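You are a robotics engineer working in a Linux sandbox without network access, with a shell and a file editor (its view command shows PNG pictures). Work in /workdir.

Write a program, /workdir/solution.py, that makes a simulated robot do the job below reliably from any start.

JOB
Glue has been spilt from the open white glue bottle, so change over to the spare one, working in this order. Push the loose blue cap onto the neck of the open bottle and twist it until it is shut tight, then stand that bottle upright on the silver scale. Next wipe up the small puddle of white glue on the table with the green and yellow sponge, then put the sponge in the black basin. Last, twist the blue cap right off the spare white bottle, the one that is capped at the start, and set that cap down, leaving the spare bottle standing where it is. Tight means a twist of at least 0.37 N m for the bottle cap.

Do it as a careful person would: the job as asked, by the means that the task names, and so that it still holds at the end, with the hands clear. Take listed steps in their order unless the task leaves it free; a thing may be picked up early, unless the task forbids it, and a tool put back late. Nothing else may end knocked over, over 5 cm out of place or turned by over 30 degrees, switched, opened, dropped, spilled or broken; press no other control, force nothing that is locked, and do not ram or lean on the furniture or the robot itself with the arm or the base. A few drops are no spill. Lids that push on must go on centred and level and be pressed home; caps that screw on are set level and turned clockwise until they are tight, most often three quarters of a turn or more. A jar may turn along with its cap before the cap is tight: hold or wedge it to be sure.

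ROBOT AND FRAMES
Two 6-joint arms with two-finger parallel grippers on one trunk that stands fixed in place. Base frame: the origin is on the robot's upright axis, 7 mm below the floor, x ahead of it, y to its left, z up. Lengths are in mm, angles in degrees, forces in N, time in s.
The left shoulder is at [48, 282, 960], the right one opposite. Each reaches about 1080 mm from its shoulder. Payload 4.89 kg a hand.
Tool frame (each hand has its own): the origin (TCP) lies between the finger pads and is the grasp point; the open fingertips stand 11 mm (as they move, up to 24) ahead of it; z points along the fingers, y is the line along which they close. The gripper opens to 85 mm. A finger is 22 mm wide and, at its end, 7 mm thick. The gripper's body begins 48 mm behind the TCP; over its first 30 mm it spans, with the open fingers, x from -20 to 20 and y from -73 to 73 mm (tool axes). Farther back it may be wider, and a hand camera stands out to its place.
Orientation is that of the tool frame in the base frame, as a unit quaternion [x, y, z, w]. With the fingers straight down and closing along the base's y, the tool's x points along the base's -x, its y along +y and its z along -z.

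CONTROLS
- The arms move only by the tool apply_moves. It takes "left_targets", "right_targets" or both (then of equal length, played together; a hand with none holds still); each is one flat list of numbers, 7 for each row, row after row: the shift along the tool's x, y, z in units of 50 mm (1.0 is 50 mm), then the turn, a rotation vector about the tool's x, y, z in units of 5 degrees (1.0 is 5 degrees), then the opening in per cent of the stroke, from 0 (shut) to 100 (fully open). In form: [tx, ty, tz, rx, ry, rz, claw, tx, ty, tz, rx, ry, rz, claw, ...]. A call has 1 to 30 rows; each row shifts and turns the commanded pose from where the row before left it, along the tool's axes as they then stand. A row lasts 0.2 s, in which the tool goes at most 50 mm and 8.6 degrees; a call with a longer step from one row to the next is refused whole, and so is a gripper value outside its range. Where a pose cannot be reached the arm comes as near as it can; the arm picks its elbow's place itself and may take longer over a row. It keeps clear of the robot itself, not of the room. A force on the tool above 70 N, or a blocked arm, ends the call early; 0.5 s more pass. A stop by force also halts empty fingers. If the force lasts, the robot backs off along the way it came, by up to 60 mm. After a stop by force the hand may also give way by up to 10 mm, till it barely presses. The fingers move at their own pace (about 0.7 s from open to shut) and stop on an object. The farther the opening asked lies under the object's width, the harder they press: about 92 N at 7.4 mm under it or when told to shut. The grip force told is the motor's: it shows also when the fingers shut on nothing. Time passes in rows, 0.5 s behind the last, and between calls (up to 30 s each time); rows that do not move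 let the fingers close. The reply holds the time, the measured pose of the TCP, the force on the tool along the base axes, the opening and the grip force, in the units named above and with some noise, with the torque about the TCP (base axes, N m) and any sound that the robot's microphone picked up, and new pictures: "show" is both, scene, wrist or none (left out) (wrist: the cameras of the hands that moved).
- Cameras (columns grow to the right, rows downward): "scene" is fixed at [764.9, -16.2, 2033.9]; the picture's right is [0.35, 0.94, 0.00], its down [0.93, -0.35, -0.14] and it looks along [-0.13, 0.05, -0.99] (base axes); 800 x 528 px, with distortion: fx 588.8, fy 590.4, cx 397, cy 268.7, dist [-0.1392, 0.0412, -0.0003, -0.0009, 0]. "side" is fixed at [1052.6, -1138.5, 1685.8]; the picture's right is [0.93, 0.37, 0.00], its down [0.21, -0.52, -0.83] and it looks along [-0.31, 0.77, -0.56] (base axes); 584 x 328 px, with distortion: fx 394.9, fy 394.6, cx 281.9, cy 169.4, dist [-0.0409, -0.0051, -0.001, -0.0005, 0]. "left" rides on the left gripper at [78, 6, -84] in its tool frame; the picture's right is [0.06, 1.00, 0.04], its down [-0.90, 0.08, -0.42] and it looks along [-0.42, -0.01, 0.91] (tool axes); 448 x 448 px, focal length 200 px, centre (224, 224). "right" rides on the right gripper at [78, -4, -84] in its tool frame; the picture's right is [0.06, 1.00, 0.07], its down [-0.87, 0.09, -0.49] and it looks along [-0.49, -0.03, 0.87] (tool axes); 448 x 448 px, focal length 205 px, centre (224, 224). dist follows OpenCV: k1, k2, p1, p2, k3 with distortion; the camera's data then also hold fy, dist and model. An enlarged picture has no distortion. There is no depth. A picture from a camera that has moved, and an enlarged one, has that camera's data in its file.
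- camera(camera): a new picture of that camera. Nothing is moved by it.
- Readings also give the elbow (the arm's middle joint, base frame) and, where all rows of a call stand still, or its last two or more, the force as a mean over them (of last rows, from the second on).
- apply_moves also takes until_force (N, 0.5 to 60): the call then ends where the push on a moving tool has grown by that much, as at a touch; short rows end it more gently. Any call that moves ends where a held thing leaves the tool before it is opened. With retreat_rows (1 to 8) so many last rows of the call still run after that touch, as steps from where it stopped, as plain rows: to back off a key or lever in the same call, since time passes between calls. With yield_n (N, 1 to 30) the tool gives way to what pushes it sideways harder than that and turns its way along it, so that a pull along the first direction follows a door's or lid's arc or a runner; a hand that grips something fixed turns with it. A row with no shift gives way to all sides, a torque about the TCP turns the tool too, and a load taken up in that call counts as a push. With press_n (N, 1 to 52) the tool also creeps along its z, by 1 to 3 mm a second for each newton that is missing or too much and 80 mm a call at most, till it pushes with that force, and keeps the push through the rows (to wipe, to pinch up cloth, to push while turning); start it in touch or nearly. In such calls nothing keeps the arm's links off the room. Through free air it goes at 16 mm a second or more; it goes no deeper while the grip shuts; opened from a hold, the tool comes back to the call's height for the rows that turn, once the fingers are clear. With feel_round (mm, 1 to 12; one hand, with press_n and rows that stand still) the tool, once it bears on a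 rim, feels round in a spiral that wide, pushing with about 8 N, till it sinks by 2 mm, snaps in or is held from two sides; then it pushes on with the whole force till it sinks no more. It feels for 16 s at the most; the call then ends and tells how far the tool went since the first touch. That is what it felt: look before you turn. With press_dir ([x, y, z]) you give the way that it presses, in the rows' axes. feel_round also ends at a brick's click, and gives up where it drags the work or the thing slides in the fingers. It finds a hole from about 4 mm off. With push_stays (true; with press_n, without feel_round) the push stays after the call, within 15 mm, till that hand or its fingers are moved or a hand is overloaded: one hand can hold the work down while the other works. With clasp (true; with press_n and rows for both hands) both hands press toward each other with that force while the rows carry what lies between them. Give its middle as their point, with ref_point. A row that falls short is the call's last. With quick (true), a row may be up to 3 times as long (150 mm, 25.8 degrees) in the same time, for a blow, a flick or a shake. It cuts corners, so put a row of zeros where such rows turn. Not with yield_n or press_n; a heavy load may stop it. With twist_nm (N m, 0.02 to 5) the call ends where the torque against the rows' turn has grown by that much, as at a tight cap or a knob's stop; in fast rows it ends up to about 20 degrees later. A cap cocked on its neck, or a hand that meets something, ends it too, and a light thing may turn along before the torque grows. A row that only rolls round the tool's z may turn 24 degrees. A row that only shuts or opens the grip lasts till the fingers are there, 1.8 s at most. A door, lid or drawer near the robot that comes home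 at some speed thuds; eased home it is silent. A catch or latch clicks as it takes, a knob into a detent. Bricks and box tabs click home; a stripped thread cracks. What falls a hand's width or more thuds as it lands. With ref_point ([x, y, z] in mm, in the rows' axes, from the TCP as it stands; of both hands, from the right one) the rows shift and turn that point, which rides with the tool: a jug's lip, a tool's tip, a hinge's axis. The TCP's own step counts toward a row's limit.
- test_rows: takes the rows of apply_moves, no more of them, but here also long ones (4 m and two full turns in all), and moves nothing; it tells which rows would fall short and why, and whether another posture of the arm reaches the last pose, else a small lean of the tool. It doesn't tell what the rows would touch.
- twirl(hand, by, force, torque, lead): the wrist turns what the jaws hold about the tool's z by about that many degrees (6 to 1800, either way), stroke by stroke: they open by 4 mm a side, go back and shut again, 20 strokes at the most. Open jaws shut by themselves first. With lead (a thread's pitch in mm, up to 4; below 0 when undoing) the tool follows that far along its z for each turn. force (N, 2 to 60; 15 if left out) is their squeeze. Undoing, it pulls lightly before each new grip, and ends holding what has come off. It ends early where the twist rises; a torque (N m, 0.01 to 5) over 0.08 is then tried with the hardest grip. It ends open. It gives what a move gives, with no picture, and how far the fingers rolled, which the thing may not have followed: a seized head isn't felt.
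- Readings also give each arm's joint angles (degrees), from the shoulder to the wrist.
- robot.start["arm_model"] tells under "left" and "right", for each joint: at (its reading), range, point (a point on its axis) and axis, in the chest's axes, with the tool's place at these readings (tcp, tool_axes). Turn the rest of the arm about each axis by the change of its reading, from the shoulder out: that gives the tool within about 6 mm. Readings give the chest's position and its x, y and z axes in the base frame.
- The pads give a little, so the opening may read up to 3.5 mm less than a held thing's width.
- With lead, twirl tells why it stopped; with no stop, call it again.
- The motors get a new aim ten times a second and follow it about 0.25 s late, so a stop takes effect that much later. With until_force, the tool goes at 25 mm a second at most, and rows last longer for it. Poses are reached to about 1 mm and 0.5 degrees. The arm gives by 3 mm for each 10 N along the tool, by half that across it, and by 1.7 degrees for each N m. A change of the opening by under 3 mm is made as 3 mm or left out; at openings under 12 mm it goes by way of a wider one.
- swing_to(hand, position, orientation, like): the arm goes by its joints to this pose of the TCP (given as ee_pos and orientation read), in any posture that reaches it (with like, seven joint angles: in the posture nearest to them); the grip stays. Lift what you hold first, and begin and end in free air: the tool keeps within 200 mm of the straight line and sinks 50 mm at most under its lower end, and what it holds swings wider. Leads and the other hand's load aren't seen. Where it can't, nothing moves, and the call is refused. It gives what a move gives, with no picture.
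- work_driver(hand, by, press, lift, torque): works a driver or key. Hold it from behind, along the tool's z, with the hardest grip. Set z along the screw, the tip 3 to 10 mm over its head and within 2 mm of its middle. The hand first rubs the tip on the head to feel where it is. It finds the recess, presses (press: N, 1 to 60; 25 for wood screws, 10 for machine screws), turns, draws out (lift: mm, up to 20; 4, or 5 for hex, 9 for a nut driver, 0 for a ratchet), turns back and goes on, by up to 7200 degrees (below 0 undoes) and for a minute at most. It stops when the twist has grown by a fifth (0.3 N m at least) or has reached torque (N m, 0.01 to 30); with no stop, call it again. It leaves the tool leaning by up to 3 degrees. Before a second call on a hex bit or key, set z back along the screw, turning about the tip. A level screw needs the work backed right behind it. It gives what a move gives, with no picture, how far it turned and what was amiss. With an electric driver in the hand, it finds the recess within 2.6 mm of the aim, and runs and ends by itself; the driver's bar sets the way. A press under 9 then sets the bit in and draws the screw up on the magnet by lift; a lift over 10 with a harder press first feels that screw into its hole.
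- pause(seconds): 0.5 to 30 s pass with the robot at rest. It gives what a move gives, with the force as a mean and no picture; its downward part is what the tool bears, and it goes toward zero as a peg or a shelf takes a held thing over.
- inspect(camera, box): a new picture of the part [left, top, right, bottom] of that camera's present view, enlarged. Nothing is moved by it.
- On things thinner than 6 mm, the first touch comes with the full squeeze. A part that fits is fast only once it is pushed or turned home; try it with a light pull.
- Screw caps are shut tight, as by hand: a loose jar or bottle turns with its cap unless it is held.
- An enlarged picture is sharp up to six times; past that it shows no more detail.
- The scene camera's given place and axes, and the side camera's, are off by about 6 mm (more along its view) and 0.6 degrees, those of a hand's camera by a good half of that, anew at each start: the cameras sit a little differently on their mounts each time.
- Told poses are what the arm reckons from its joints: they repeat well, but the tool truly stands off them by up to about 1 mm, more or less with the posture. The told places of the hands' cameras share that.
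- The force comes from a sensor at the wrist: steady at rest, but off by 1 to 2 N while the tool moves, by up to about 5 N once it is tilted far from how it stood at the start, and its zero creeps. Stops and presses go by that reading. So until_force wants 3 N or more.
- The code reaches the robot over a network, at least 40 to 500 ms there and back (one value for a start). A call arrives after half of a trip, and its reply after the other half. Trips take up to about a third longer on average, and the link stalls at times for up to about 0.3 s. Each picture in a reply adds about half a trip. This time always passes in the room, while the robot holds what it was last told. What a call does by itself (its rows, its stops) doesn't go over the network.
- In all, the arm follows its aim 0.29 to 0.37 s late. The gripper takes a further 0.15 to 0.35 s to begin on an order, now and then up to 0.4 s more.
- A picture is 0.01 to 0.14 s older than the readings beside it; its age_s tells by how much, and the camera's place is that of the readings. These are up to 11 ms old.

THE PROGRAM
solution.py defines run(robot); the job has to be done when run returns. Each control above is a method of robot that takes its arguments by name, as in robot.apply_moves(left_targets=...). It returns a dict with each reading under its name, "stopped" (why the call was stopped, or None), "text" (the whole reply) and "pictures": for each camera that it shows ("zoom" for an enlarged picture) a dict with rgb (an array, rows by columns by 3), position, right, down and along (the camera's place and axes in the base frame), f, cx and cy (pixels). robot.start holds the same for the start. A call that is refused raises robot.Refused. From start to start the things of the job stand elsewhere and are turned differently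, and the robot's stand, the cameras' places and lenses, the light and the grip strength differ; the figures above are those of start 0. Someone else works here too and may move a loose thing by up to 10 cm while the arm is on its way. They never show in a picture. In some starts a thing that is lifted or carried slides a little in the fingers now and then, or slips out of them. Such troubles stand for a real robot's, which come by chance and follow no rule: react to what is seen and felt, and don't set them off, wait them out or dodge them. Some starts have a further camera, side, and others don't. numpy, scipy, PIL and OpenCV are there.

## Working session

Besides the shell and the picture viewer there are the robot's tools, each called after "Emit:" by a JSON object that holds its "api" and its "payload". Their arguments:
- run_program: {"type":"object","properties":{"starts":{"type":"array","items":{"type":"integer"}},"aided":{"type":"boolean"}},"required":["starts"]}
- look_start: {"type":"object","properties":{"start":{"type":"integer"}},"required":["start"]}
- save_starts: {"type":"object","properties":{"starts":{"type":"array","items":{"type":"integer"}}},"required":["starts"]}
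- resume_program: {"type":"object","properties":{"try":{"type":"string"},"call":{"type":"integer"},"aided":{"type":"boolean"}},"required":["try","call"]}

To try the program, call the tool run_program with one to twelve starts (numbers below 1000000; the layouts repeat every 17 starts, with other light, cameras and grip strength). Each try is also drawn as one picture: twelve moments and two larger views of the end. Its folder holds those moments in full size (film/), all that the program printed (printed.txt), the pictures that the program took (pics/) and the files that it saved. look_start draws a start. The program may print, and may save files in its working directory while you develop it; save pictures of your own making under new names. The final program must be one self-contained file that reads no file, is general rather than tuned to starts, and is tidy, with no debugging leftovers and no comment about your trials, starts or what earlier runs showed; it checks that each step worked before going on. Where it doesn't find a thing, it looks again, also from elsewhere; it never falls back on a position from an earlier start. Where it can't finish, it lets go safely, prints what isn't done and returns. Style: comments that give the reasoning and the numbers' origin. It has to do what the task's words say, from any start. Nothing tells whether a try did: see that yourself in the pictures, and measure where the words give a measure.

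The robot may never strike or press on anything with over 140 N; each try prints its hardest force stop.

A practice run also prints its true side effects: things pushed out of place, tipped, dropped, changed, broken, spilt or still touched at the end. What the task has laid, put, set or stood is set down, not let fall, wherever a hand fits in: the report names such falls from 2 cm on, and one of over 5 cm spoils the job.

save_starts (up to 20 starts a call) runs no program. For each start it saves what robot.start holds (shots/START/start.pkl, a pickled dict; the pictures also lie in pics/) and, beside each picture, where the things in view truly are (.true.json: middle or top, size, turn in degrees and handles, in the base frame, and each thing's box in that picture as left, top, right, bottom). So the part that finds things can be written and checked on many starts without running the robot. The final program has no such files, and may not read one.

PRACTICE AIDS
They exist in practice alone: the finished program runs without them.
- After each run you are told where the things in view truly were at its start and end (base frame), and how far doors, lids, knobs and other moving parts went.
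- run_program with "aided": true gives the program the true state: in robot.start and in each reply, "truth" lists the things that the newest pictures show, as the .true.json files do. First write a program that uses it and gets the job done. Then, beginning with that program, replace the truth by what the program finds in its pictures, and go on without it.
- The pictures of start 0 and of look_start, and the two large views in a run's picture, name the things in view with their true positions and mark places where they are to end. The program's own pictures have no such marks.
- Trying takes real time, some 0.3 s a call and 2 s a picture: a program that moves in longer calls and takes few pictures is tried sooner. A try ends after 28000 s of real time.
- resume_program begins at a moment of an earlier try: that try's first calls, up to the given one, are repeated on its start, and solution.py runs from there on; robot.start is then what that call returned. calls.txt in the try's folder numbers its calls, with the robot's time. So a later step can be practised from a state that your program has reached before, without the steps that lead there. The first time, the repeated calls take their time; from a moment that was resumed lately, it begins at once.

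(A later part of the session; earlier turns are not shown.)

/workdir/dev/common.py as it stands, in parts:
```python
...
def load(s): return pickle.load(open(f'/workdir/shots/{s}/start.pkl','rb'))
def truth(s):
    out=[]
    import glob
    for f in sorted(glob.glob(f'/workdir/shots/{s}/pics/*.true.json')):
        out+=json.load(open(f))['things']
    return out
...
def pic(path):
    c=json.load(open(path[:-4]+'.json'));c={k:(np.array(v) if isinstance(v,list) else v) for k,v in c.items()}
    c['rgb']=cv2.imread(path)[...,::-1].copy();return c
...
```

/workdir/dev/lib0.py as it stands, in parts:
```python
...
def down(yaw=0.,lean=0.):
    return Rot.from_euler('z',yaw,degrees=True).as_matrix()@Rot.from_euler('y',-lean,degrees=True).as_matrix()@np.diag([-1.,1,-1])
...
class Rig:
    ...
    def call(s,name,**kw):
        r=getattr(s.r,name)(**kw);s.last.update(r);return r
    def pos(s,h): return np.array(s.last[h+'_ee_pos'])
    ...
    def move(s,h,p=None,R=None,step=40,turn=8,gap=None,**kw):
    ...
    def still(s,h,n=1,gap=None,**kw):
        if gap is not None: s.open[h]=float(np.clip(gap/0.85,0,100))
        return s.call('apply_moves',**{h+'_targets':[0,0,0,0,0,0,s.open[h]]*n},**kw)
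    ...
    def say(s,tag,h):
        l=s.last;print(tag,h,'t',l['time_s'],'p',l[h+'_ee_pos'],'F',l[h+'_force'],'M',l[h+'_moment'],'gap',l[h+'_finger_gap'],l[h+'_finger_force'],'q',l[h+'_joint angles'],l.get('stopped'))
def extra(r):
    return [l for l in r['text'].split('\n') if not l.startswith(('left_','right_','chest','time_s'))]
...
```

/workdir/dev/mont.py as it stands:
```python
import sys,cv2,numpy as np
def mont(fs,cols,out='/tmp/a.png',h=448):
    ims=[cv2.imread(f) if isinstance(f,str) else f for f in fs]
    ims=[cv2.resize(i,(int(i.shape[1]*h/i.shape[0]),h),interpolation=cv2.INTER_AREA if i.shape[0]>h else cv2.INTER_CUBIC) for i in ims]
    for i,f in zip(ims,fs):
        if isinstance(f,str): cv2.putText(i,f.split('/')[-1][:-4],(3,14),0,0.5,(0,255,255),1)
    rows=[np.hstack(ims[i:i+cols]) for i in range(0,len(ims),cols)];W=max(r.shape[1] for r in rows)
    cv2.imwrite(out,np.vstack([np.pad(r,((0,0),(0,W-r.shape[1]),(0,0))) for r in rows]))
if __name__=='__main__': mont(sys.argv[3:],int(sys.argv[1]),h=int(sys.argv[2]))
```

View /tmp/a.png

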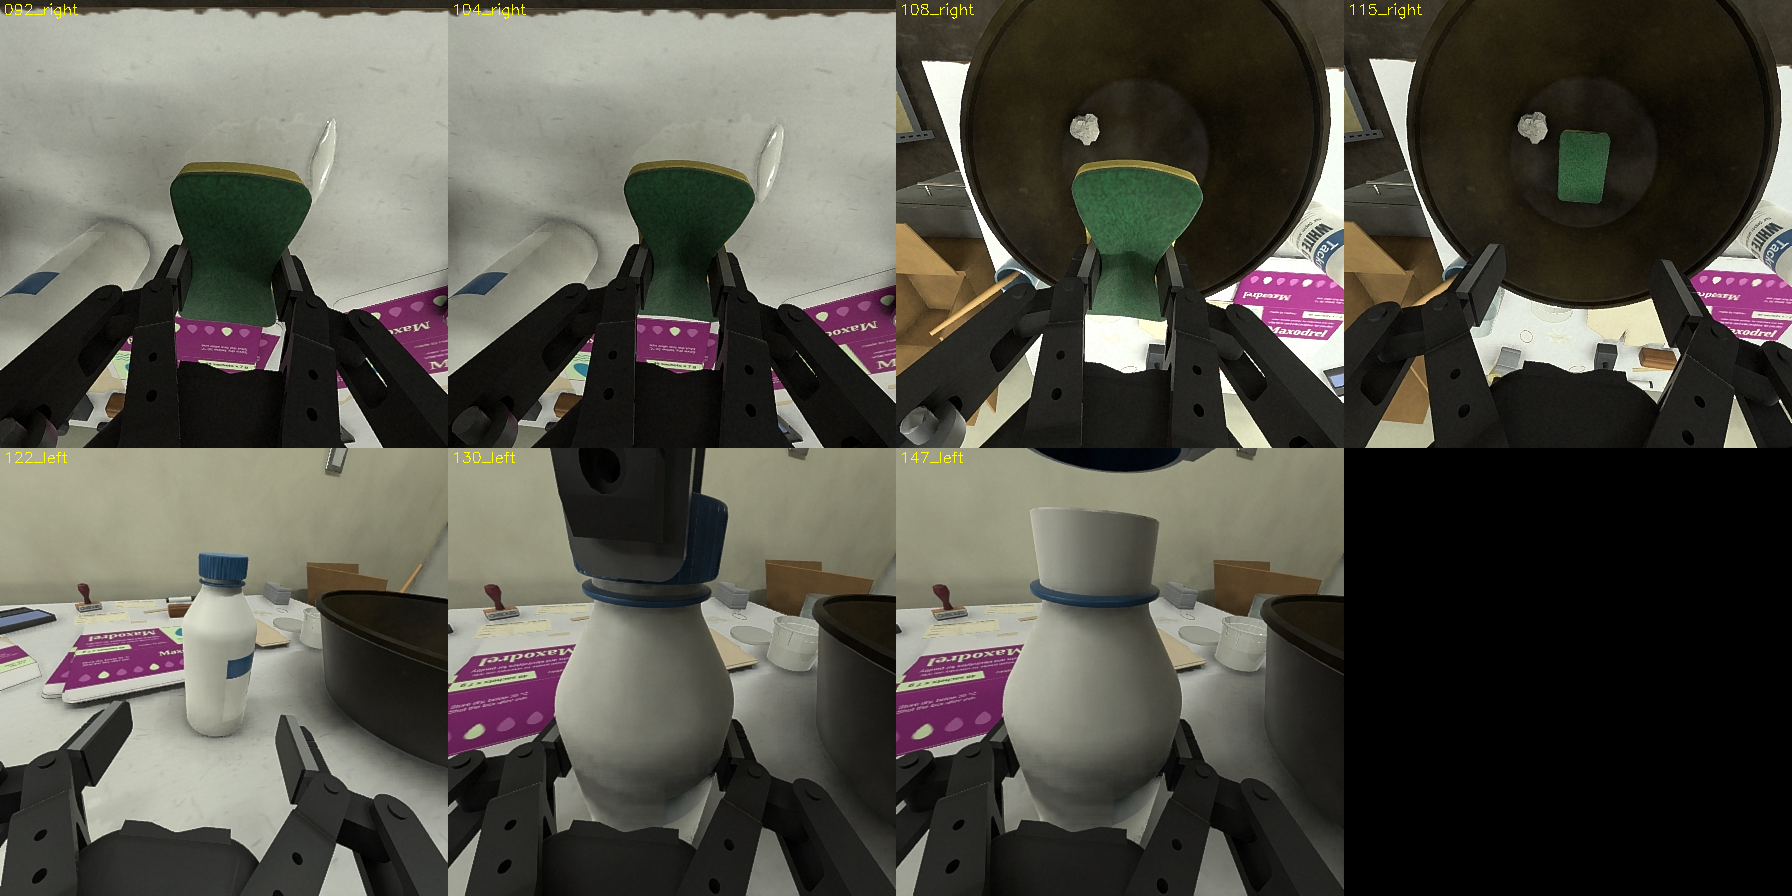

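```bash
cd /workdir/dev; tail -13 ../runs/006_start0/calls.txt | tr '\n' ';'
cat lib0.py > ../solution.py; cat >> ../solution.py <<'E'
def run(robot):
    g=Rig(robot);L='left';Rr='right';g.open[Rr]=40/.85;g.call('pause',seconds=0.5)
    z0=822
    def look(tag):
        g.move(Rr,g.pos(Rr)+[0,0,30]);g.move(Rr,[765,10,z0+150],down());
        c=robot.inspect(camera=Rr,box=[110,0,330,180])['pictures']['zoom'];cv2.imwrite(f'w_{tag}.png',c['rgb'][...,::-1])
    def path(pts,F):
        R=g.R(Rr);rows=[];p=np.zeros(3)
        for q in pts:
            q=np.r_[q,0];rows.append([*(R.T@(q-p)/50),0,0,0,g.open[Rr]]);p=q
        for i in range(0,len(rows),30): g.call('apply_moves',right_targets=[float(x) for r in rows[i:i+30] for x in r],press_n=F)
    def land(x=682,y=-4):
        g.move(Rr,[x,y,z0+60]);g.move(Rr,[x,y,z0+42]);g.still(Rr,8,press_n=8);g.say('press',Rr)
    look('0')
    land();look('1')
    land();t=np.radians(np.arange(1,25)*30);path(np.c_[np.cos(t),np.sin(t)]*8,8);look('2')
    land();t=np.radians(np.arange(1,25)*30);path(np.r_[np.c_[np.cos(t),np.sin(t)]*20,[[0,0]]],8);look('3')
    land();t=np.radians(np.arange(1,49)*15);path(np.r_[np.c_[np.cos(t),np.sin(t)]*30,[[0,0]]],8);look('4')
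    land();t=np.radians(np.arange(1,49)*15);path(np.r_[np.c_[np.cos(t),np.sin(t)]*30,[[0,0]]],8);look('5')
    print('.'*1500)
E
```

```text
59 109.7 s apply_moves;60 109.7 s camera;61 109.8 s camera;62 110.7 s apply_moves;63 110.8 s camera;64 111.9 s apply_moves;65 113.4 s apply_moves;66 113.5 s camera;67 117.0 s apply_moves;68 117.1 s camera;69 117.1 s camera;70 118.3 s apply_moves;71 118.3 s camera;
```

Emit:
{"api": "resume_program", "payload": {"try": "006_start0", "call": 62}}

```text
start 0: the program ran to its end; ended at 185 s after 40 calls; force stops 0; side effects: sponge is still touched; picture: runs/008_start0/film.png
truly, at the start (base frame, mm): glue bottle middle [795.0, 79.0, 918.0], turned 118.0 degrees; kitchen scale pan top [757.0, 370.0, 842.0], turned -83.0 degrees; sponge middle [667.0, -118.0, 839.0]; black basin top [729.0, -420.0, 826.0], turned -79.0 degrees; glue bottle middle [800.0, -118.0, 918.0], turned 16.0 degrees; kitchen scale tare button middle [654.0, 298.0, 843.0], slid to -0.0 (shut 0.0, open 2.0); bottle cap middle [643.0, 183.0, 831.0], turned -142.0 degrees
truly, at the end (base frame, mm): glue bottle middle [758.0, 369.0, 938.0], turned -115.0 degrees; sponge middle [765.0, 10.0, 945.0]; black basin top [729.0, -420.0, 826.0], turned -79.0 degrees; glue bottle middle [800.0, -118.0, 918.0], turned 16.0 degrees; bottle cap middle [800.0, -118.0, 1008.0], turned 16.0 degrees; tuck flap middle [889.0, -50.0, 834.0], turned to 0.0 degrees (shut 0.0, open 90.0); tuck flap middle [893.0, -53.0, 836.0], turned to 0.0 degrees (shut 0.0, open 90.0); lid panel middle [953.0, -47.0, 834.0], turned to 0.2 degrees (shut 0.0, open -90.0); lid panel middle [957.0, -50.0, 836.0], turned to 0.1 degrees (shut 0.0, open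 -90.0); lid panel middle [961.0, -51.0, 833.0], turned to 0.1 degrees (shut 0.0, open -90.0); bottle cap middle [757.0, 369.0, 1028.0], turned -136.0 degrees; outer dust flap middle [973.0, 171.0, 824.0], turned to 0.0 degrees (shut 0.0, open 90.0); tuck flap middle [805.0, 271.0, 823.0], turned to -0.0 degrees (shut 0.0, open 90.0); front panel middle [1052.0, -44.0, 835.0], turned to 180.0 degrees (shut 180.0, open 0.0); front panel middle [1056.0, -46.0, 836.0], turned to 180.1 degrees (shut 180.0, open 0.0); kitchen scale tare button middle [654.0, 298.0, 843.0], slid to -0.0 (shut 0.0, open 2.0)
truly, parts that move: kitchen scale tare button slides from 0 (shut) to 2 (open) mm: -0 at the start, -0 to -0 on the way, -0 at the end; tuck flap turns from 0 (shut) to 90 (open) degrees: 0 at the start, 0 to 0 on the way, 0 at the end; tuck flap turns from 0 (shut) to 90 (open) degrees: 0 at the start, 0 to 0 on the way, 0 at the end; tuck flap turns from 0 (shut) to 90 (open) degrees: 0 at the start, 0 to 0 on the way, -0 at the end; lid panel turns from 0 (shut) to -90 (open) degrees: 0.2 at the start, 0.2 to 0.2 on the way, 0.2 at the end; outer dust flap turns from 0 (shut) to 90 (open) degrees: 0 at the start, 0 to 0 on the way, 0 at the end; lid panel turns from 0 (shut) to -90 (open) degrees: 0.1 at the start, 0.1 to 0.1 on the way, 0.1 at the end; lid panel turns from 0 (shut) to -90 (open) degrees: 0.1 at the start, 0.1 to 0.1 on the way, 0.1 at the end
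press right t 120.1 p [682.2, -3.4, 860.0] F [-0.4, 0.1, 6.4] M [-0.04, 0.02, 0.01] gap 40.7 9.6 q [23.5, 42.0, 0.0, 74.4, 116.6, 89.9, 23.3] None
press right t 127.1 p [682.6, -4.3, 860.1] F [-0.6, 0.0, 6.1] M [-0.04, -0.01, 0.01] gap 40.7 9.5 q [23.4, 42.0, 0.0, 74.4, 116.6, 89.9, 23.2] None
press right t 139.7 p [682.4, -3.5, 860.2] F [-0.1, 0.1, 6.2] M [-0.06, 0.01, 0.01] gap 40.7 9.9 q [23.5, 42.1, 0.0, 74.1, 116.2, 89.9, 23.3] None
press right t 152.6 p [682.6, -3.3, 860.1] F [-0.3, 0.0, 6.3] M [-0.04, 0.03, 0.0] gap 40.7 9.7 q [23.5, 42.1, 0.0, 74.1, 116.4, 90.1, 23.9] None
press right t 171.0 p [683.1, -3.6, 860.3] F [-1.0, 0.2, 5.9] M [-0.05, -0.03, 0.01] gap 40.7 9.8 q [23.4, 42.2, 0.0, 73.8, 115.9, 89.8, 23.3] None
............................................................................................................................................................................................................................................................................................................................................................................................................................................................................................................................................................................................................................................................................................................................................................................................................................................................................................................................................................................................................................................................................................................................................................................................................................................................................................................................................................................................................................................................................................................................................................
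```

```bash
cd /workdir; grep -v '^\.\.\.' runs/008_start0/printed.txt | cut -c1-150;python3 dev/mont.py 3 400 $(find runs/008_start0/ -name 'w_*.png' | sort)
```

```text
press right t 120.1 p [682.2, -3.4, 860.0] F [-0.4, 0.1, 6.4] M [-0.04, 0.02, 0.01] gap 40.7 9.6 q [23.5, 42.0, 0.0, 74.4, 116.6, 89.9, 23.3] None
press right t 127.1 p [682.6, -4.3, 860.1] F [-0.6, 0.0, 6.1] M [-0.04, -0.01, 0.01] gap 40.7 9.5 q [23.4, 42.0, 0.0, 74.4, 116.6, 89.9, 23.2] None
press right t 139.7 p [682.4, -3.5, 860.2] F [-0.1, 0.1, 6.2] M [-0.06, 0.01, 0.01] gap 40.7 9.9 q [23.5, 42.1, 0.0, 74.1, 116.2, 89.9, 23.3] None
press right t 152.6 p [682.6, -3.3, 860.1] F [-0.3, 0.0, 6.3] M [-0.04, 0.03, 0.0] gap 40.7 9.7 q [23.5, 42.1, 0.0, 74.1, 116.4, 90.1, 23.9] None
press right t 171.0 p [683.1, -3.6, 860.3] F [-1.0, 0.2, 5.9] M [-0.05, -0.03, 0.01] gap 40.7 9.8 q [23.4, 42.2, 0.0, 73.8, 115.9, 89.8, 23.3] None
```

View /tmp/a.png

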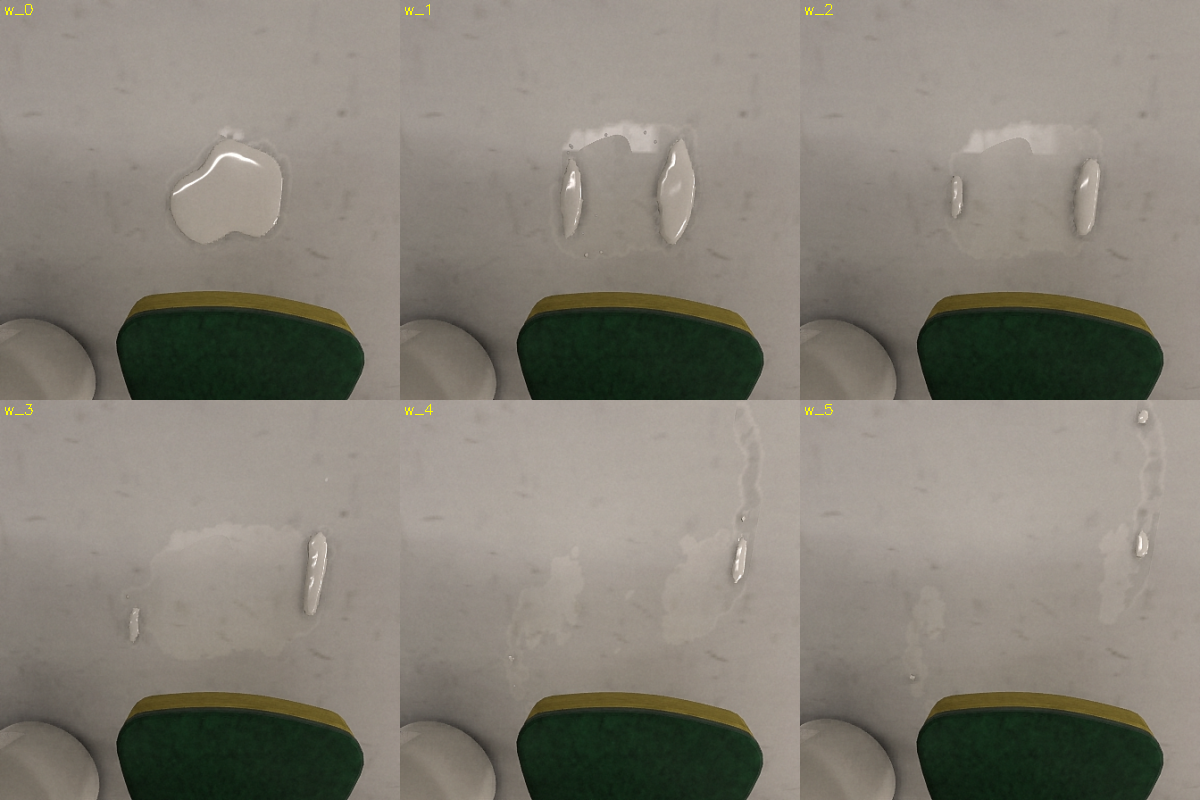

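```bash
cd /workdir/dev
cat lib0.py > ../solution.py; cat >> ../solution.py <<'E'
def run(robot):
    g=Rig(robot);L='left';Rr='right';g.open[Rr]=44/.85;g.call('pause',seconds=0.5)
    z0=822
    def look(tag):
        g.move(Rr,g.pos(Rr)+[0,0,30]);g.move(Rr,[780,0,z0+170],down());
        c=robot.inspect(camera=Rr,box=[110,0,330,180])['pictures']['zoom'];cv2.imwrite(f'w_{tag}.png',c['rgb'][...,::-1])
    def land(x,y):
        g.move(Rr,[x,y,z0+55],down());g.move(Rr,[x,y,z0+41],step=5);g.still(Rr,6,press_n=8)
    def stroke(y0,y1,x=0,step=4):
        land(682+x,-4+y0);g.move(Rr,g.pos(Rr)+[0,y1-y0,0],step=step,press_n=8);g.move(Rr,g.pos(Rr)+[0,0,18])
    stroke(60,0);stroke(-60,0);look('0')
    stroke(35,0);stroke(-35,0);look('1')
    stroke(35,0);stroke(-35,0);look('2')
    for k in '345':
        land(682,-4)
        for d in(45,-90,90,-90,45): g.move(Rr,g.pos(Rr)+[0,d,0],step=9,press_n=8)
        look(k)
    for cam,box in(('scene',[0,0,800,528]),('scene',[250,220,650,420]),('right',[0,0,448,448]),('right',[0,0,448,260])):
        try:
            c=robot.inspect(camera=cam,box=box)['pictures']['zoom'];print(cam,c['rgb'].shape,c['f'],c['cx'],c['cy'],c['along'],list(c))
        except robot.Refused as e: print(e)
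E
```

```text
(no output)
```

Emit:
{"api": "resume_program", "payload": {"try": "006_start0", "call": 62}}

```text
start 0: the program ran to its end; ended at 226 s after 77 calls; force stops 0; side effects: sponge is still touched; picture: runs/009_start0/film.png
truly, at the start (base frame, mm): glue bottle middle [795.0, 79.0, 918.0], turned 118.0 degrees; kitchen scale pan top [757.0, 370.0, 842.0], turned -83.0 degrees; sponge middle [667.0, -118.0, 839.0]; black basin top [729.0, -420.0, 826.0], turned -79.0 degrees; glue bottle middle [800.0, -118.0, 918.0], turned 16.0 degrees; kitchen scale tare button middle [654.0, 298.0, 843.0], slid to -0.0 (shut 0.0, open 2.0); bottle cap middle [643.0, 183.0, 831.0], turned -142.0 degrees
truly, at the end (base frame, mm): glue bottle middle [758.0, 369.0, 938.0], turned -115.0 degrees; kitchen scale pan top [757.0, 370.0, 842.0], turned -83.0 degrees; sponge middle [780.0, 0.0, 968.0]; black basin top [729.0, -420.0, 826.0], turned -79.0 degrees; glue bottle middle [800.0, -118.0, 918.0], turned 16.0 degrees; bottle cap middle [800.0, -118.0, 1008.0], turned 16.0 degrees; tuck flap middle [889.0, -50.0, 834.0], turned to 0.0 degrees (shut 0.0, open 90.0); tuck flap middle [893.0, -53.0, 836.0], turned to 0.0 degrees (shut 0.0, open 90.0); lid panel middle [953.0, -47.0, 834.0], turned to 0.2 degrees (shut 0.0, open -90.0); lid panel middle [957.0, -50.0, 836.0], turned to 0.1 degrees (shut 0.0, open -90.0); lid panel middle [961.0, -51.0, 833.0], turned to 0.1 degrees (shut 0.0, open -90.0); bottle cap middle [757.0, 369.0, 1028.0], turned -136.0 degrees; outer dust flap middle [973.0, 171.0, 824.0], turned to 0.0 degrees (shut 0.0, open 90.0); front panel middle [1052.0, -44.0, 835.0], turned to 180.0 degrees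 (shut 180.0, open 0.0); front panel middle [1056.0, -46.0, 836.0], turned to 180.1 degrees (shut 180.0, open 0.0); tuck flap middle [805.0, 271.0, 823.0], turned to -0.0 degrees (shut 0.0, open 90.0)
truly, parts that move: kitchen scale tare button slides from 0 (shut) to 2 (open) mm: -0 at the start, -0 to -0 on the way, -0 at the end; tuck flap turns from 0 (shut) to 90 (open) degrees: 0 at the start, 0 to 0 on the way, 0 at the end; tuck flap turns from 0 (shut) to 90 (open) degrees: 0 at the start, 0 to 0 on the way, 0 at the end; lid panel turns from 0 (shut) to -90 (open) degrees: 0.2 at the start, 0.2 to 0.2 on the way, 0.2 at the end; lid panel turns from 0 (shut) to -90 (open) degrees: 0.1 at the start, 0.1 to 0.1 on the way, 0.1 at the end; lid panel turns from 0 (shut) to -90 (open) degrees: 0.1 at the start, 0.1 to 0.1 on the way, 0.1 at the end; outer dust flap turns from 0 (shut) to 90 (open) degrees: -0 at the start, -0 to -0 on the way, 0 at the end; tuck flap turns from 0 (shut) to 90 (open) degrees: -0 at the start, -0 to -0 on the way, -0 at the end
scene (525, 800, 3) 536.1 395.5 266.9 [-0.1  0.  -1. ] ['position', 'right', 'down', 'along', 'f', 'cx', 'cy', 'age_s', 'rgb']
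scene (525, 800, 3) 1143.4 290.2 158.9 [-0.1  0.  -1. ] ['position', 'right', 'down', 'along', 'f', 'cx', 'cy', 'age_s', 'rgb']
right (448, 448, 3) 204.6 224.0 224.0 [ 0.5 -0.  -0.9] ['position', 'right', 'down', 'along', 'f', 'cx', 'cy', 'age_s', 'rgb']
right (448, 448, 3) 204.6 224.0 224.0 [ 0.5 -0.  -0.9] ['position', 'right', 'down', 'along', 'f', 'cx', 'cy', 'age_s', 'rgb']
```

```bash
cd /workdir; python3 dev/mont.py 3 400 $(find runs/009_start0/ -name 'w_*.png' | sort); sed -n 28,37p runs/005_start0/calls.txt | tr '\n' ';'
cd dev; cat lib0.py > ../solution.py; cat >> ../solution.py <<'E'
def run(robot):
    g=Rig(robot);out=[]
    for a in [8,8,8,4,4,2,2,2,2,1,1,1,1,1,1,1,1,1,1,1,1,1,1,1,1,2,2,2,2,2]:
        r=g.call('apply_moves',left_targets=[0,0,4/360*a/50,0,0,a/5,0]);l=g.last
        out.append((l['left_joint angles'][6],l['left_moment'][2],*extra(r)[1:]))
    print(out)
E
```

```text
28 58.0 s apply_moves;29 58.1 s camera;30 59.6 s apply_moves;31 61.1 s apply_moves;32 62.7 s apply_moves;33 62.8 s camera;34 64.3 s apply_moves;35 65.6 s apply_moves;36 65.7 s camera;37 78.8 s twirl;
```

View /tmp/a.png

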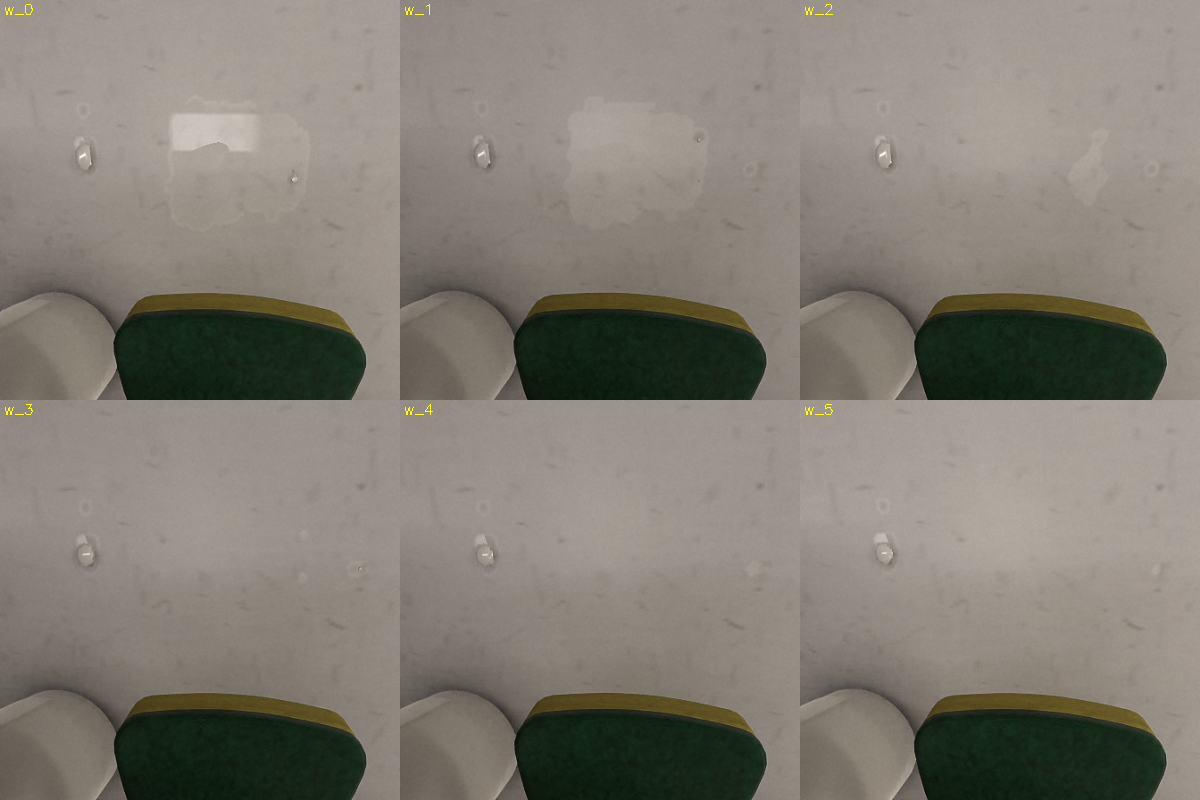

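Emit:
{"api": "resume_program", "payload": {"try": "005_start0", "call": 33}}

```text
start 0: the program ran to its end; ended at 90 s after 30 calls; force stops 0; side effects: glue bottle is still touched; glue bottle/cap is still touched; sponge was laid on the spill, not wiped over it; picture: runs/010_start0/film.png
truly, at the start (base frame, mm): glue bottle middle [795.0, 79.0, 918.0], turned 118.0 degrees; kitchen scale pan top [757.0, 370.0, 842.0], turned -83.0 degrees; sponge middle [667.0, -118.0, 839.0]; black basin top [729.0, -420.0, 826.0], turned -79.0 degrees; glue bottle middle [800.0, -118.0, 918.0], turned 16.0 degrees; kitchen scale tare button middle [654.0, 298.0, 843.0], slid to -0.0 (shut 0.0, open 2.0); bottle cap middle [643.0, 183.0, 831.0], turned -142.0 degrees
truly, at the end (base frame, mm): glue bottle middle [794.0, 77.0, 918.0], turned 115.0 degrees; kitchen scale pan top [757.0, 370.0, 842.0], turned -83.0 degrees; sponge middle [667.0, -118.0, 839.0]; black basin top [729.0, -420.0, 826.0], turned -79.0 degrees; glue bottle middle [800.0, -118.0, 918.0], turned 16.0 degrees; bottle cap middle [793.0, 77.0, 1008.0], turned 94.0 degrees; tuck flap middle [889.0, -50.0, 834.0], turned to 0.0 degrees (shut 0.0, open 90.0); tuck flap middle [893.0, -53.0, 836.0], turned to 0.0 degrees (shut 0.0, open 90.0); bottle cap middle [800.0, -118.0, 1008.0], turned 16.0 degrees; tuck flap middle [805.0, 271.0, 823.0], turned to 0.0 degrees (shut 0.0, open 90.0); lid panel middle [953.0, -47.0, 834.0], turned to 0.2 degrees (shut 0.0, open -90.0); outer dust flap middle [973.0, 171.0, 824.0], turned to 0.0 degrees (shut 0.0, open 90.0); lid panel middle [957.0, -50.0, 836.0], turned to 0.1 degrees (shut 0.0, open -90.0); lid panel middle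 [961.0, -51.0, 833.0], turned to 0.1 degrees (shut 0.0, open -90.0); lid panel middle [858.0, 306.0, 823.0], turned to 0.3 degrees (shut 0.0, open -90.0); kitchen scale tare button middle [654.0, 298.0, 843.0], slid to -0.0 (shut 0.0, open 2.0)
truly, parts that move: kitchen scale tare button slides from 0 (shut) to 2 (open) mm: -0 at the start, -0 to -0 on the way, -0 at the end; tuck flap turns from 0 (shut) to 90 (open) degrees: 0 at the start, 0 to 0 on the way, 0 at the end; tuck flap turns from 0 (shut) to 90 (open) degrees: 0 at the start, 0 to 0 on the way, 0 at the end; tuck flap turns from 0 (shut) to 90 (open) degrees: 0 at the start, 0 to 0 on the way, 0 at the end; lid panel turns from 0 (shut) to -90 (open) degrees: 0.2 at the start, 0.2 to 0.2 on the way, 0.2 at the end; outer dust flap turns from 0 (shut) to 90 (open) degrees: 0 at the start, 0 to 0 on the way, 0 at the end; lid panel turns from 0 (shut) to -90 (open) degrees: 0.1 at the start, 0.1 to 0.1 on the way, 0.1 at the end; lid panel turns from 0 (shut) to -90 (open) degrees: 0.1 at the start, 0.1 to 0.1 on the way, 0.1 at the end
[(-66.8, 0.0), (-74.5, 0.02), (-82.6, 0.03), (-86.4, 0.03), (-90.6, 0.03), (-92.5, 0.06), (-94.6, 0.07), (-96.6, 0.08), (-98.6, 0.1), (-99.4, 0.08), (-100.6, 0.09), (-101.5, 0.1), (-102.6, 0.09), (-103.4, 0.09), (-104.3, 0.24), (-104.9, 0.52), (-105.3, 0.71), (-106.0, 0.99), (-106.4, 1.16), (-107.0, 1.45), (-107.6, 1.65), (-108.2, 1.91), (-108.9, 2.1), (-109.8, 2.03), (-110.9, 1.94), (-113.1, 1.86), (-115.5, 1.77), (-117.5, 1.7), (-119.1, 1.93), (-120.9, 2.13)]
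```

```bash
cd /workdir/dev
cat > p1_arm.py <<'E'
"""Change over to the spare glue bottle.

One hand holds a bottle from the side while the other works its cap from above. Things are
found roughly by the scene camera and measured by a hand's camera just before they are touched.
Lengths are in mm, angles in degrees, forces in N, torques in N m, places in the base frame.
"""
import itertools

import cv2
import numpy as np
from scipy import ndimage
from scipy.optimize import least_squares
from scipy.spatial.transform import Rotation

# Shapes of the things at size 1. The workplace is scaled as a whole, so one measured factor
# (Bench.size) gives all their dimensions.
CAP_R, CAP_H = 21.2, 17.0
BODY_R, BODY_H = 38.5, 132.0
NECK_R, RIM_H = 18.2, 191.0
COLLAR_R, COLLAR_H = 21.3, 172.5      # the thin blue ring under the thread
CAPPED_H = 194.5                      # top of a cap that is screwed home
SPONGE_L, SPONGE_W, SPONGE_H = 96.0, 64.0, 34.0
BASIN_R, BASIN_H, BASIN_FLOOR = 171.0, 139.0, 4.0
SCALE_L, SCALE_W, SCALE_H = 236.0, 182.0, 20.0

STROKE = 85.0                         # the gripper's full opening
UP = np.array([0.0, 0.0, 1.0])


class Trouble(Exception):
    """A step did not work out; it may be tried again after a fresh look."""


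# ---------------------------------------------------------------------------------------------
# Poses and arms
#
# A pose is [x, y, z, yaw, lean]. The fingers always close along a level line. With no lean they
# point down and the camera trails the heading given by yaw; lean tips them toward that heading.
# Yaw is not wrapped, so that a path between two poses never crosses the wrist's stop.

def pose(xy, z, yaw=0.0, lean=0.0):
    return np.array([xy[0], xy[1], z, yaw, lean], float)


def shifted(p, by):
    return p + np.r_[by, 0.0, 0.0]


def heading(degrees):
    return np.array([np.cos(np.radians(degrees)), np.sin(np.radians(degrees))])


def bearing(v):
    return float(np.degrees(np.arctan2(v[1], v[0])))


def apart(a, b):
    """Level distance between two places."""
    return float(np.hypot(a[0] - b[0], a[1] - b[1]))


def turn(vector):
    return cv2.Rodrigues(np.asarray(vector, float))[0]


def axes(p):
    """The tool's axes at a pose, as columns."""
    return turn(UP * np.radians(p[3])) @ turn([0, -np.radians(p[4]), 0]) @ np.diag([-1.0, 1, -1])


def between(a, b, mm, degrees):
    """Poses after a, up to b, in even steps no longer than these."""
    d = b - a
    n = max(1, int(np.ceil(max(np.linalg.norm(d[:3]) / mm, np.linalg.norm(d[3:]) / degrees))))
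    return [a + d * i / n for i in range(1, n + 1)]


def tip_lead(gap):
    """How far the fingertips stand ahead of the TCP: they swing on 57 mm links, from the
    stated 11 mm when open to 24 mm when shut."""
    return np.sqrt(57.15 ** 2 - (gap / 2 - 6) ** 2) - 33.0


def hand_balls(gap):
    """Balls [x, y, z, r] in the tool frame that fill the fingers, the body and the camera."""
    tip, half = tip_lead(gap), gap / 2
    balls = [[0, 0, -70, 26], [0, 0, -105, 40], [0, 0, -140, 41], [0, 0, -180, 42],
             [80, 0, -94, 26], [55, 0, -110, 20]]
    for side in (-1, 1):
        balls += [[0, side * (half + 3), tip - 11, 11], [0, side * (half + 6), tip - 30, 13],
                  [0, side * (half + 16), tip - 48, 16], [0, side * (32 + half / 2), -66, 21]]
    return np.array(balls, float)


class Arm:
    """One arm: its kinematics, its latest readings and its moves."""

    # Seeds for the two wrist postures. Only with the wrist flipped can the hand lie level with
    # its camera and the forearm above it, clear of the table.
    UPRIGHT = (10, 0, 0, 85, 85, 90, 10)
    FLIPPED = (5, -5, 0, 110, 5, -75, 0)

    def __init__(self, robot, side, readings):
        self.robot, self.side, self.readings = robot, side, readings
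        self.sign = 1 if side == "left" else -1
        model = robot.start["arm_model"][side]
        chest, origin = np.array(readings["chest axes"]), np.array(readings["chest position"])
        self.zero, self.limits = np.array(model["at"]), np.array(model["range"])
        self.pivots = np.array(model["point"]) @ chest + origin
        self.hinges = np.array(model["axis"]) @ chest
        self.zero_tcp = np.array(model["tcp"]) @ chest + origin
        self.zero_axes = (np.array(model["tool_axes"]) @ chest).T
        self.opening = min(self.gap, STROKE)      # the opening last asked for
        self.load = np.zeros((0, 4))              # balls that fill what the hand carries
        self.mount_error = np.zeros(6)            # the camera's shift and turn, tool frame

    def reading(self, name):
        return np.array(self.readings[f"{self.side}_{name}"], float)

    @property
    def gap(self):
        return float(self.reading("finger_gap"))

    @property
    def joints(self):
        return self.reading("joint angles")

    @property
    def flipped(self):
        return self.joints[5] < 0

    @property
    def axes(self):
        return Rotation.from_quat(self.reading("orientation")).as_matrix()

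    @property
    def pose(self):
        r, q = self.axes, self.joints
        rough = 180.0 if self.flipped else self.sign * (q[6] - q[0])
        yaw = rough + (bearing(r[:, 1]) - 90 - rough + 180) % 360 - 180
        lean = np.degrees(np.arctan2(r[:2, 2] @ heading(yaw), -r[2, 2]))
        return np.r_[self.reading("ee_pos"), yaw, lean]

    def forward(self, q):
        """TCP, tool axes, and each joint's pivot and hinge line at these joint angles."""
        r, t, pivots, hinges = np.eye(3), np.zeros(3), [], []
        for pivot, hinge, angle in zip(self.pivots, self.hinges, np.radians(q - self.zero)):
            pivots.append(r @ pivot + t)
            hinges.append(r @ hinge)
            r = r @ turn(hinge * angle)
            t = pivots[-1] - r @ pivot
        return r @ self.zero_tcp + t, r @ self.zero_axes, np.array(pivots), np.array(hinges)

    def solve(self, p, seed=None):
        """Joint angles near the seed that reach a pose, or None."""
        q, wanted = np.array(self.joints if seed is None else seed, float), axes(p)
        if q[5] > 0:
            q[6] = q[0] + self.sign * p[3]
        for _ in range(40):
            tcp, r, pivots, hinges = self.forward(q)
            # 300 mm, about a link's length, count as much as one radian.
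            miss = np.r_[(p[:3] - tcp) / 300, cv2.Rodrigues(wanted @ r.T)[0].ravel()]
            if np.abs(miss).max() < 2e-3:
                # Keep off the stops, and off a straight elbow, where the model's 6 mm matter.
                room = np.delete(np.minimum(q - self.limits[:, 0], self.limits[:, 1] - q), 2)
                return q if room.min() > 3 and q[3] > 14 else None
            jac = np.c_[np.cross(hinges, tcp - pivots) / 300, hinges].T
            step = jac.T @ np.linalg.solve(jac @ jac.T + 1e-3 * np.eye(6), miss)
            q += np.degrees(step * min(1.0, 0.4 / np.abs(step).max()))
        return None

    def balls(self, q, gap=None):
        """Balls [x, y, z, r] that fill the forearm, the wrist, the hand and its load."""
        tcp, r, pivots, hinges = self.forward(q)
        local = np.r_[hand_balls(self.gap if gap is None else gap), self.load]
        # The wrist's last two axes cross 100 mm behind the flange; its housings, about 90 mm
        # thick, stand out a little past the crossings.
        wrist = pivots[6] - 100 * r[:, 2]
        links = [np.linspace(pivots[3], pivots[4], 7),
                 np.linspace(pivots[4], pivots[5] + 0.15 * (pivots[5] - pivots[4]), 4),
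                 np.linspace(pivots[5], wrist + 0.2 * (wrist - pivots[5]), 4)]
        centres = np.vstack(links)
        return np.r_[np.c_[local[:, :3] @ r.T + tcp, local[:, 3]],
                     np.c_[centres, np.full(len(centres), 50.0)]]

    def call(self, control, **arguments):
        reply = getattr(self.robot, control)(**arguments)
        self.readings.update(reply)
        return reply

    def send(self, rows, **options):
        """Play rows [shift in mm, turn in degrees]; tells why they were stopped, or None."""
        table = np.c_[np.array(rows, float) / [50, 50, 50, 5, 5, 5],
                      np.full(len(rows), 100 * self.opening / STROKE)]
        for first in range(0, len(table), 30):
            options[f"{self.side}_targets"] = table[first:first + 30].ravel().tolist()
            stopped = self.call("apply_moves", **options)["stopped"]
            if stopped:
                return stopped
        return None

    def follow(self, waypoints, speed=200.0, **options):
        """Go through poses in straight lines, at so many mm a second."""
        here = self.pose
        poses = []
        for a, b in zip([here] + list(waypoints), waypoints):
            # A row of rest at each corner keeps the lagging arm from cutting it. Turns of 6.5
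            # degrees leave room, within the 8.6 allowed, to take out a stray tilt.
            poses += poses[-1:] + between(a, b, speed * 0.2, 6.5)
        rows, at, r = [], here[:3], self.axes
        for p in poses:
            step = np.degrees(cv2.Rodrigues(r.T @ axes(p))[0].ravel())
            step *= min(1.0, 8.5 / max(np.linalg.norm(step), 1e-9))
            rows.append(np.r_[r.T @ (p[:3] - at), step])
            at, r = p[:3], r @ turn(np.radians(step))
        return self.send(rows, **options)

    def go(self, *waypoints, speed=200.0):
        """Follow a path that is meant to be free, and make sure that the hand arrived."""
        stopped = self.follow(waypoints, speed)
        if stopped or np.linalg.norm(self.pose[:3] - waypoints[-1][:3]) > 8:
            raise Trouble(f"the {self.side} hand did not arrive ({stopped or 'it fell short'})")

    def rise(self, mm, speed=100.0):
        self.go(shifted(self.pose, UP * mm), speed=speed)

    def wait(self, rows=3, **options):
        return self.send(np.zeros((rows, 6)), **options)

    def grip(self, opening):
        self.opening = float(np.clip(opening, 0, STROKE))
        self.wait(1)

    def weigh(self):
        """Upward force on the tool, as a mean at rest."""
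        self.wait(3)
        return self.reading("force")[2]

    def touch_down(self, lowest, force=4.0, speed=12.0):
        """Sink until something bears against the hand; False if nothing does by that height."""
        goal = self.pose
        goal[2] = lowest
        return self.follow([goal], speed, until_force=force) is not None

    def screw(self, degrees, lead, per_row, **options):
        """Roll about the tool's z (clockwise from above if positive), following a thread."""
        n = max(1, int(np.ceil(abs(degrees) / per_row)))
        return self.send([[0, 0, lead * degrees / 360 / n, 0, 0, degrees / n]] * n, **options)

    def roll_room(self, direction):
        """Degrees that the wrist can still roll clockwise (+1) or anticlockwise (-1)."""
        return self.limits[6, 1] - 5 + direction * self.sign * self.joints[6]

E
cat > collect.py <<'E'
import json
def proj(c,P):
    P=np.asarray(P,float)-c['position'];z=P@c['along'];x=P@c['right']/z;y=P@c['down']/z
    if 'dist' in c:
        k1,k2=c['dist'][:2];r2=x*x+y*y;k=1+k1*r2+k2*r2**2;x,y=x*k,y*k
    return np.stack([c['cx']+c['f']*x,c['cy']+c.get('fy',c['f'])*y],-1)
def run(robot):
    rd=dict(robot.start);A={h:Arm(robot,h,rd) for h in('left','right')};T=robot.start['truth'];log={}
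    th=lambda n:[x for x in T if x['name']==n]
    ob,sp=sorted(th('glue bottle'),key=lambda x:-x['centre'][1]);z0,z1=ob['foot_top_z']
    mount={}
    for h,a in A.items():
        c=robot.start['pictures'][h];mount[h]={k:a.axes.T@c[k] for k in('right','down','along')};mount[h]['position']=a.axes.T@(c['position']-a.pose[:3])
    def zoom(tag,cam,pts):
        c=dict(robot.start['pictures'][cam])
        if cam in A:
            c.update({k:A[cam].axes@v for k,v in mount[cam].items()});c['position']=c['position']+A[cam].pose[:3]
        uv=proj(c,pts);H,W=c['rgb'].shape[:2];lo=np.clip(uv.min(0),0,[W-20,H-20]);hi=np.clip(uv.max(0),lo+20,[W,H])
        r=robot.inspect(camera=cam,box=[int(v) for v in(*lo,*hi)]);p=r['pictures']['zoom']
        cv2.imwrite(f'c_{tag}.png',p['rgb'][...,::-1]);d={k:np.asarray(v).tolist() for k,v in p.items() if k!='rgb'}
        if cam in A: d.update(tcp=A[cam].pose[:3].tolist(),R=A[cam].axes.tolist())
        json.dump(d,open(f'c_{tag}.json','w'));json.dump(r['truth'],open(f't_{tag}.json','w'))
    cube=lambda c,r:np.array(c)+np.array(list(itertools.product((-1,1),repeat=3)))*r
    def park(a): a.go(pose([480,a.sign*300],1200,-a.sign*25,25))
    for a in A.values(): park(a)
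    zoom('scene','scene',cube([720,20,800],[220,600,0]))
    for h,a in A.items(): zoom('park'+h,h,cube([720,a.sign*80,880],[160,250,130]))
    for h,b in(('left',ob),('right',sp)):
        a=A[h];xy=np.array(b['centre'][:2]);out=bearing(xy-a.pivots[0][:2])
        for i,(dy,up,back) in enumerate(((0,90,60),(90,55,15),(-90,55,15),(0,50,10))):
            p=pose(xy-heading(out)*back-heading(out+dy)*5,z1+up,out+dy)
            while a.solve(p) is None: p[:2]-=heading(out)*10;print('pull',h,i)
            a.go(p);zoom(f'{h}{i}',h,cube([*xy,z1-10],[35,35,10]))
        if h=='left':
            c=min(th('bottle cap'),key=lambda x:x['centre'][2])['centre']
            a.go(pose(c,z1+55,0));zoom('cap',h,cube(c,[50,50,10]))
            c=th('kitchen scale pan')[0]['top'];a.go(pose(c,z1+55,0));zoom('scale',h,cube(c,[190,170,0]))
        else:
            c=th('sponge')[0]['centre'];a.go(pose(c,z1+55,0));zoom('sponge',h,cube(c,[100,100,10]))
            c=th('black basin')[0]['top'];a.go(pose(c,z1+70,0));zoom('basin',h,cube(c,[300,300,10]))
        park(a)
E
cat p1_arm.py collect.py > ../solution.py
```

```text
(no output)
```

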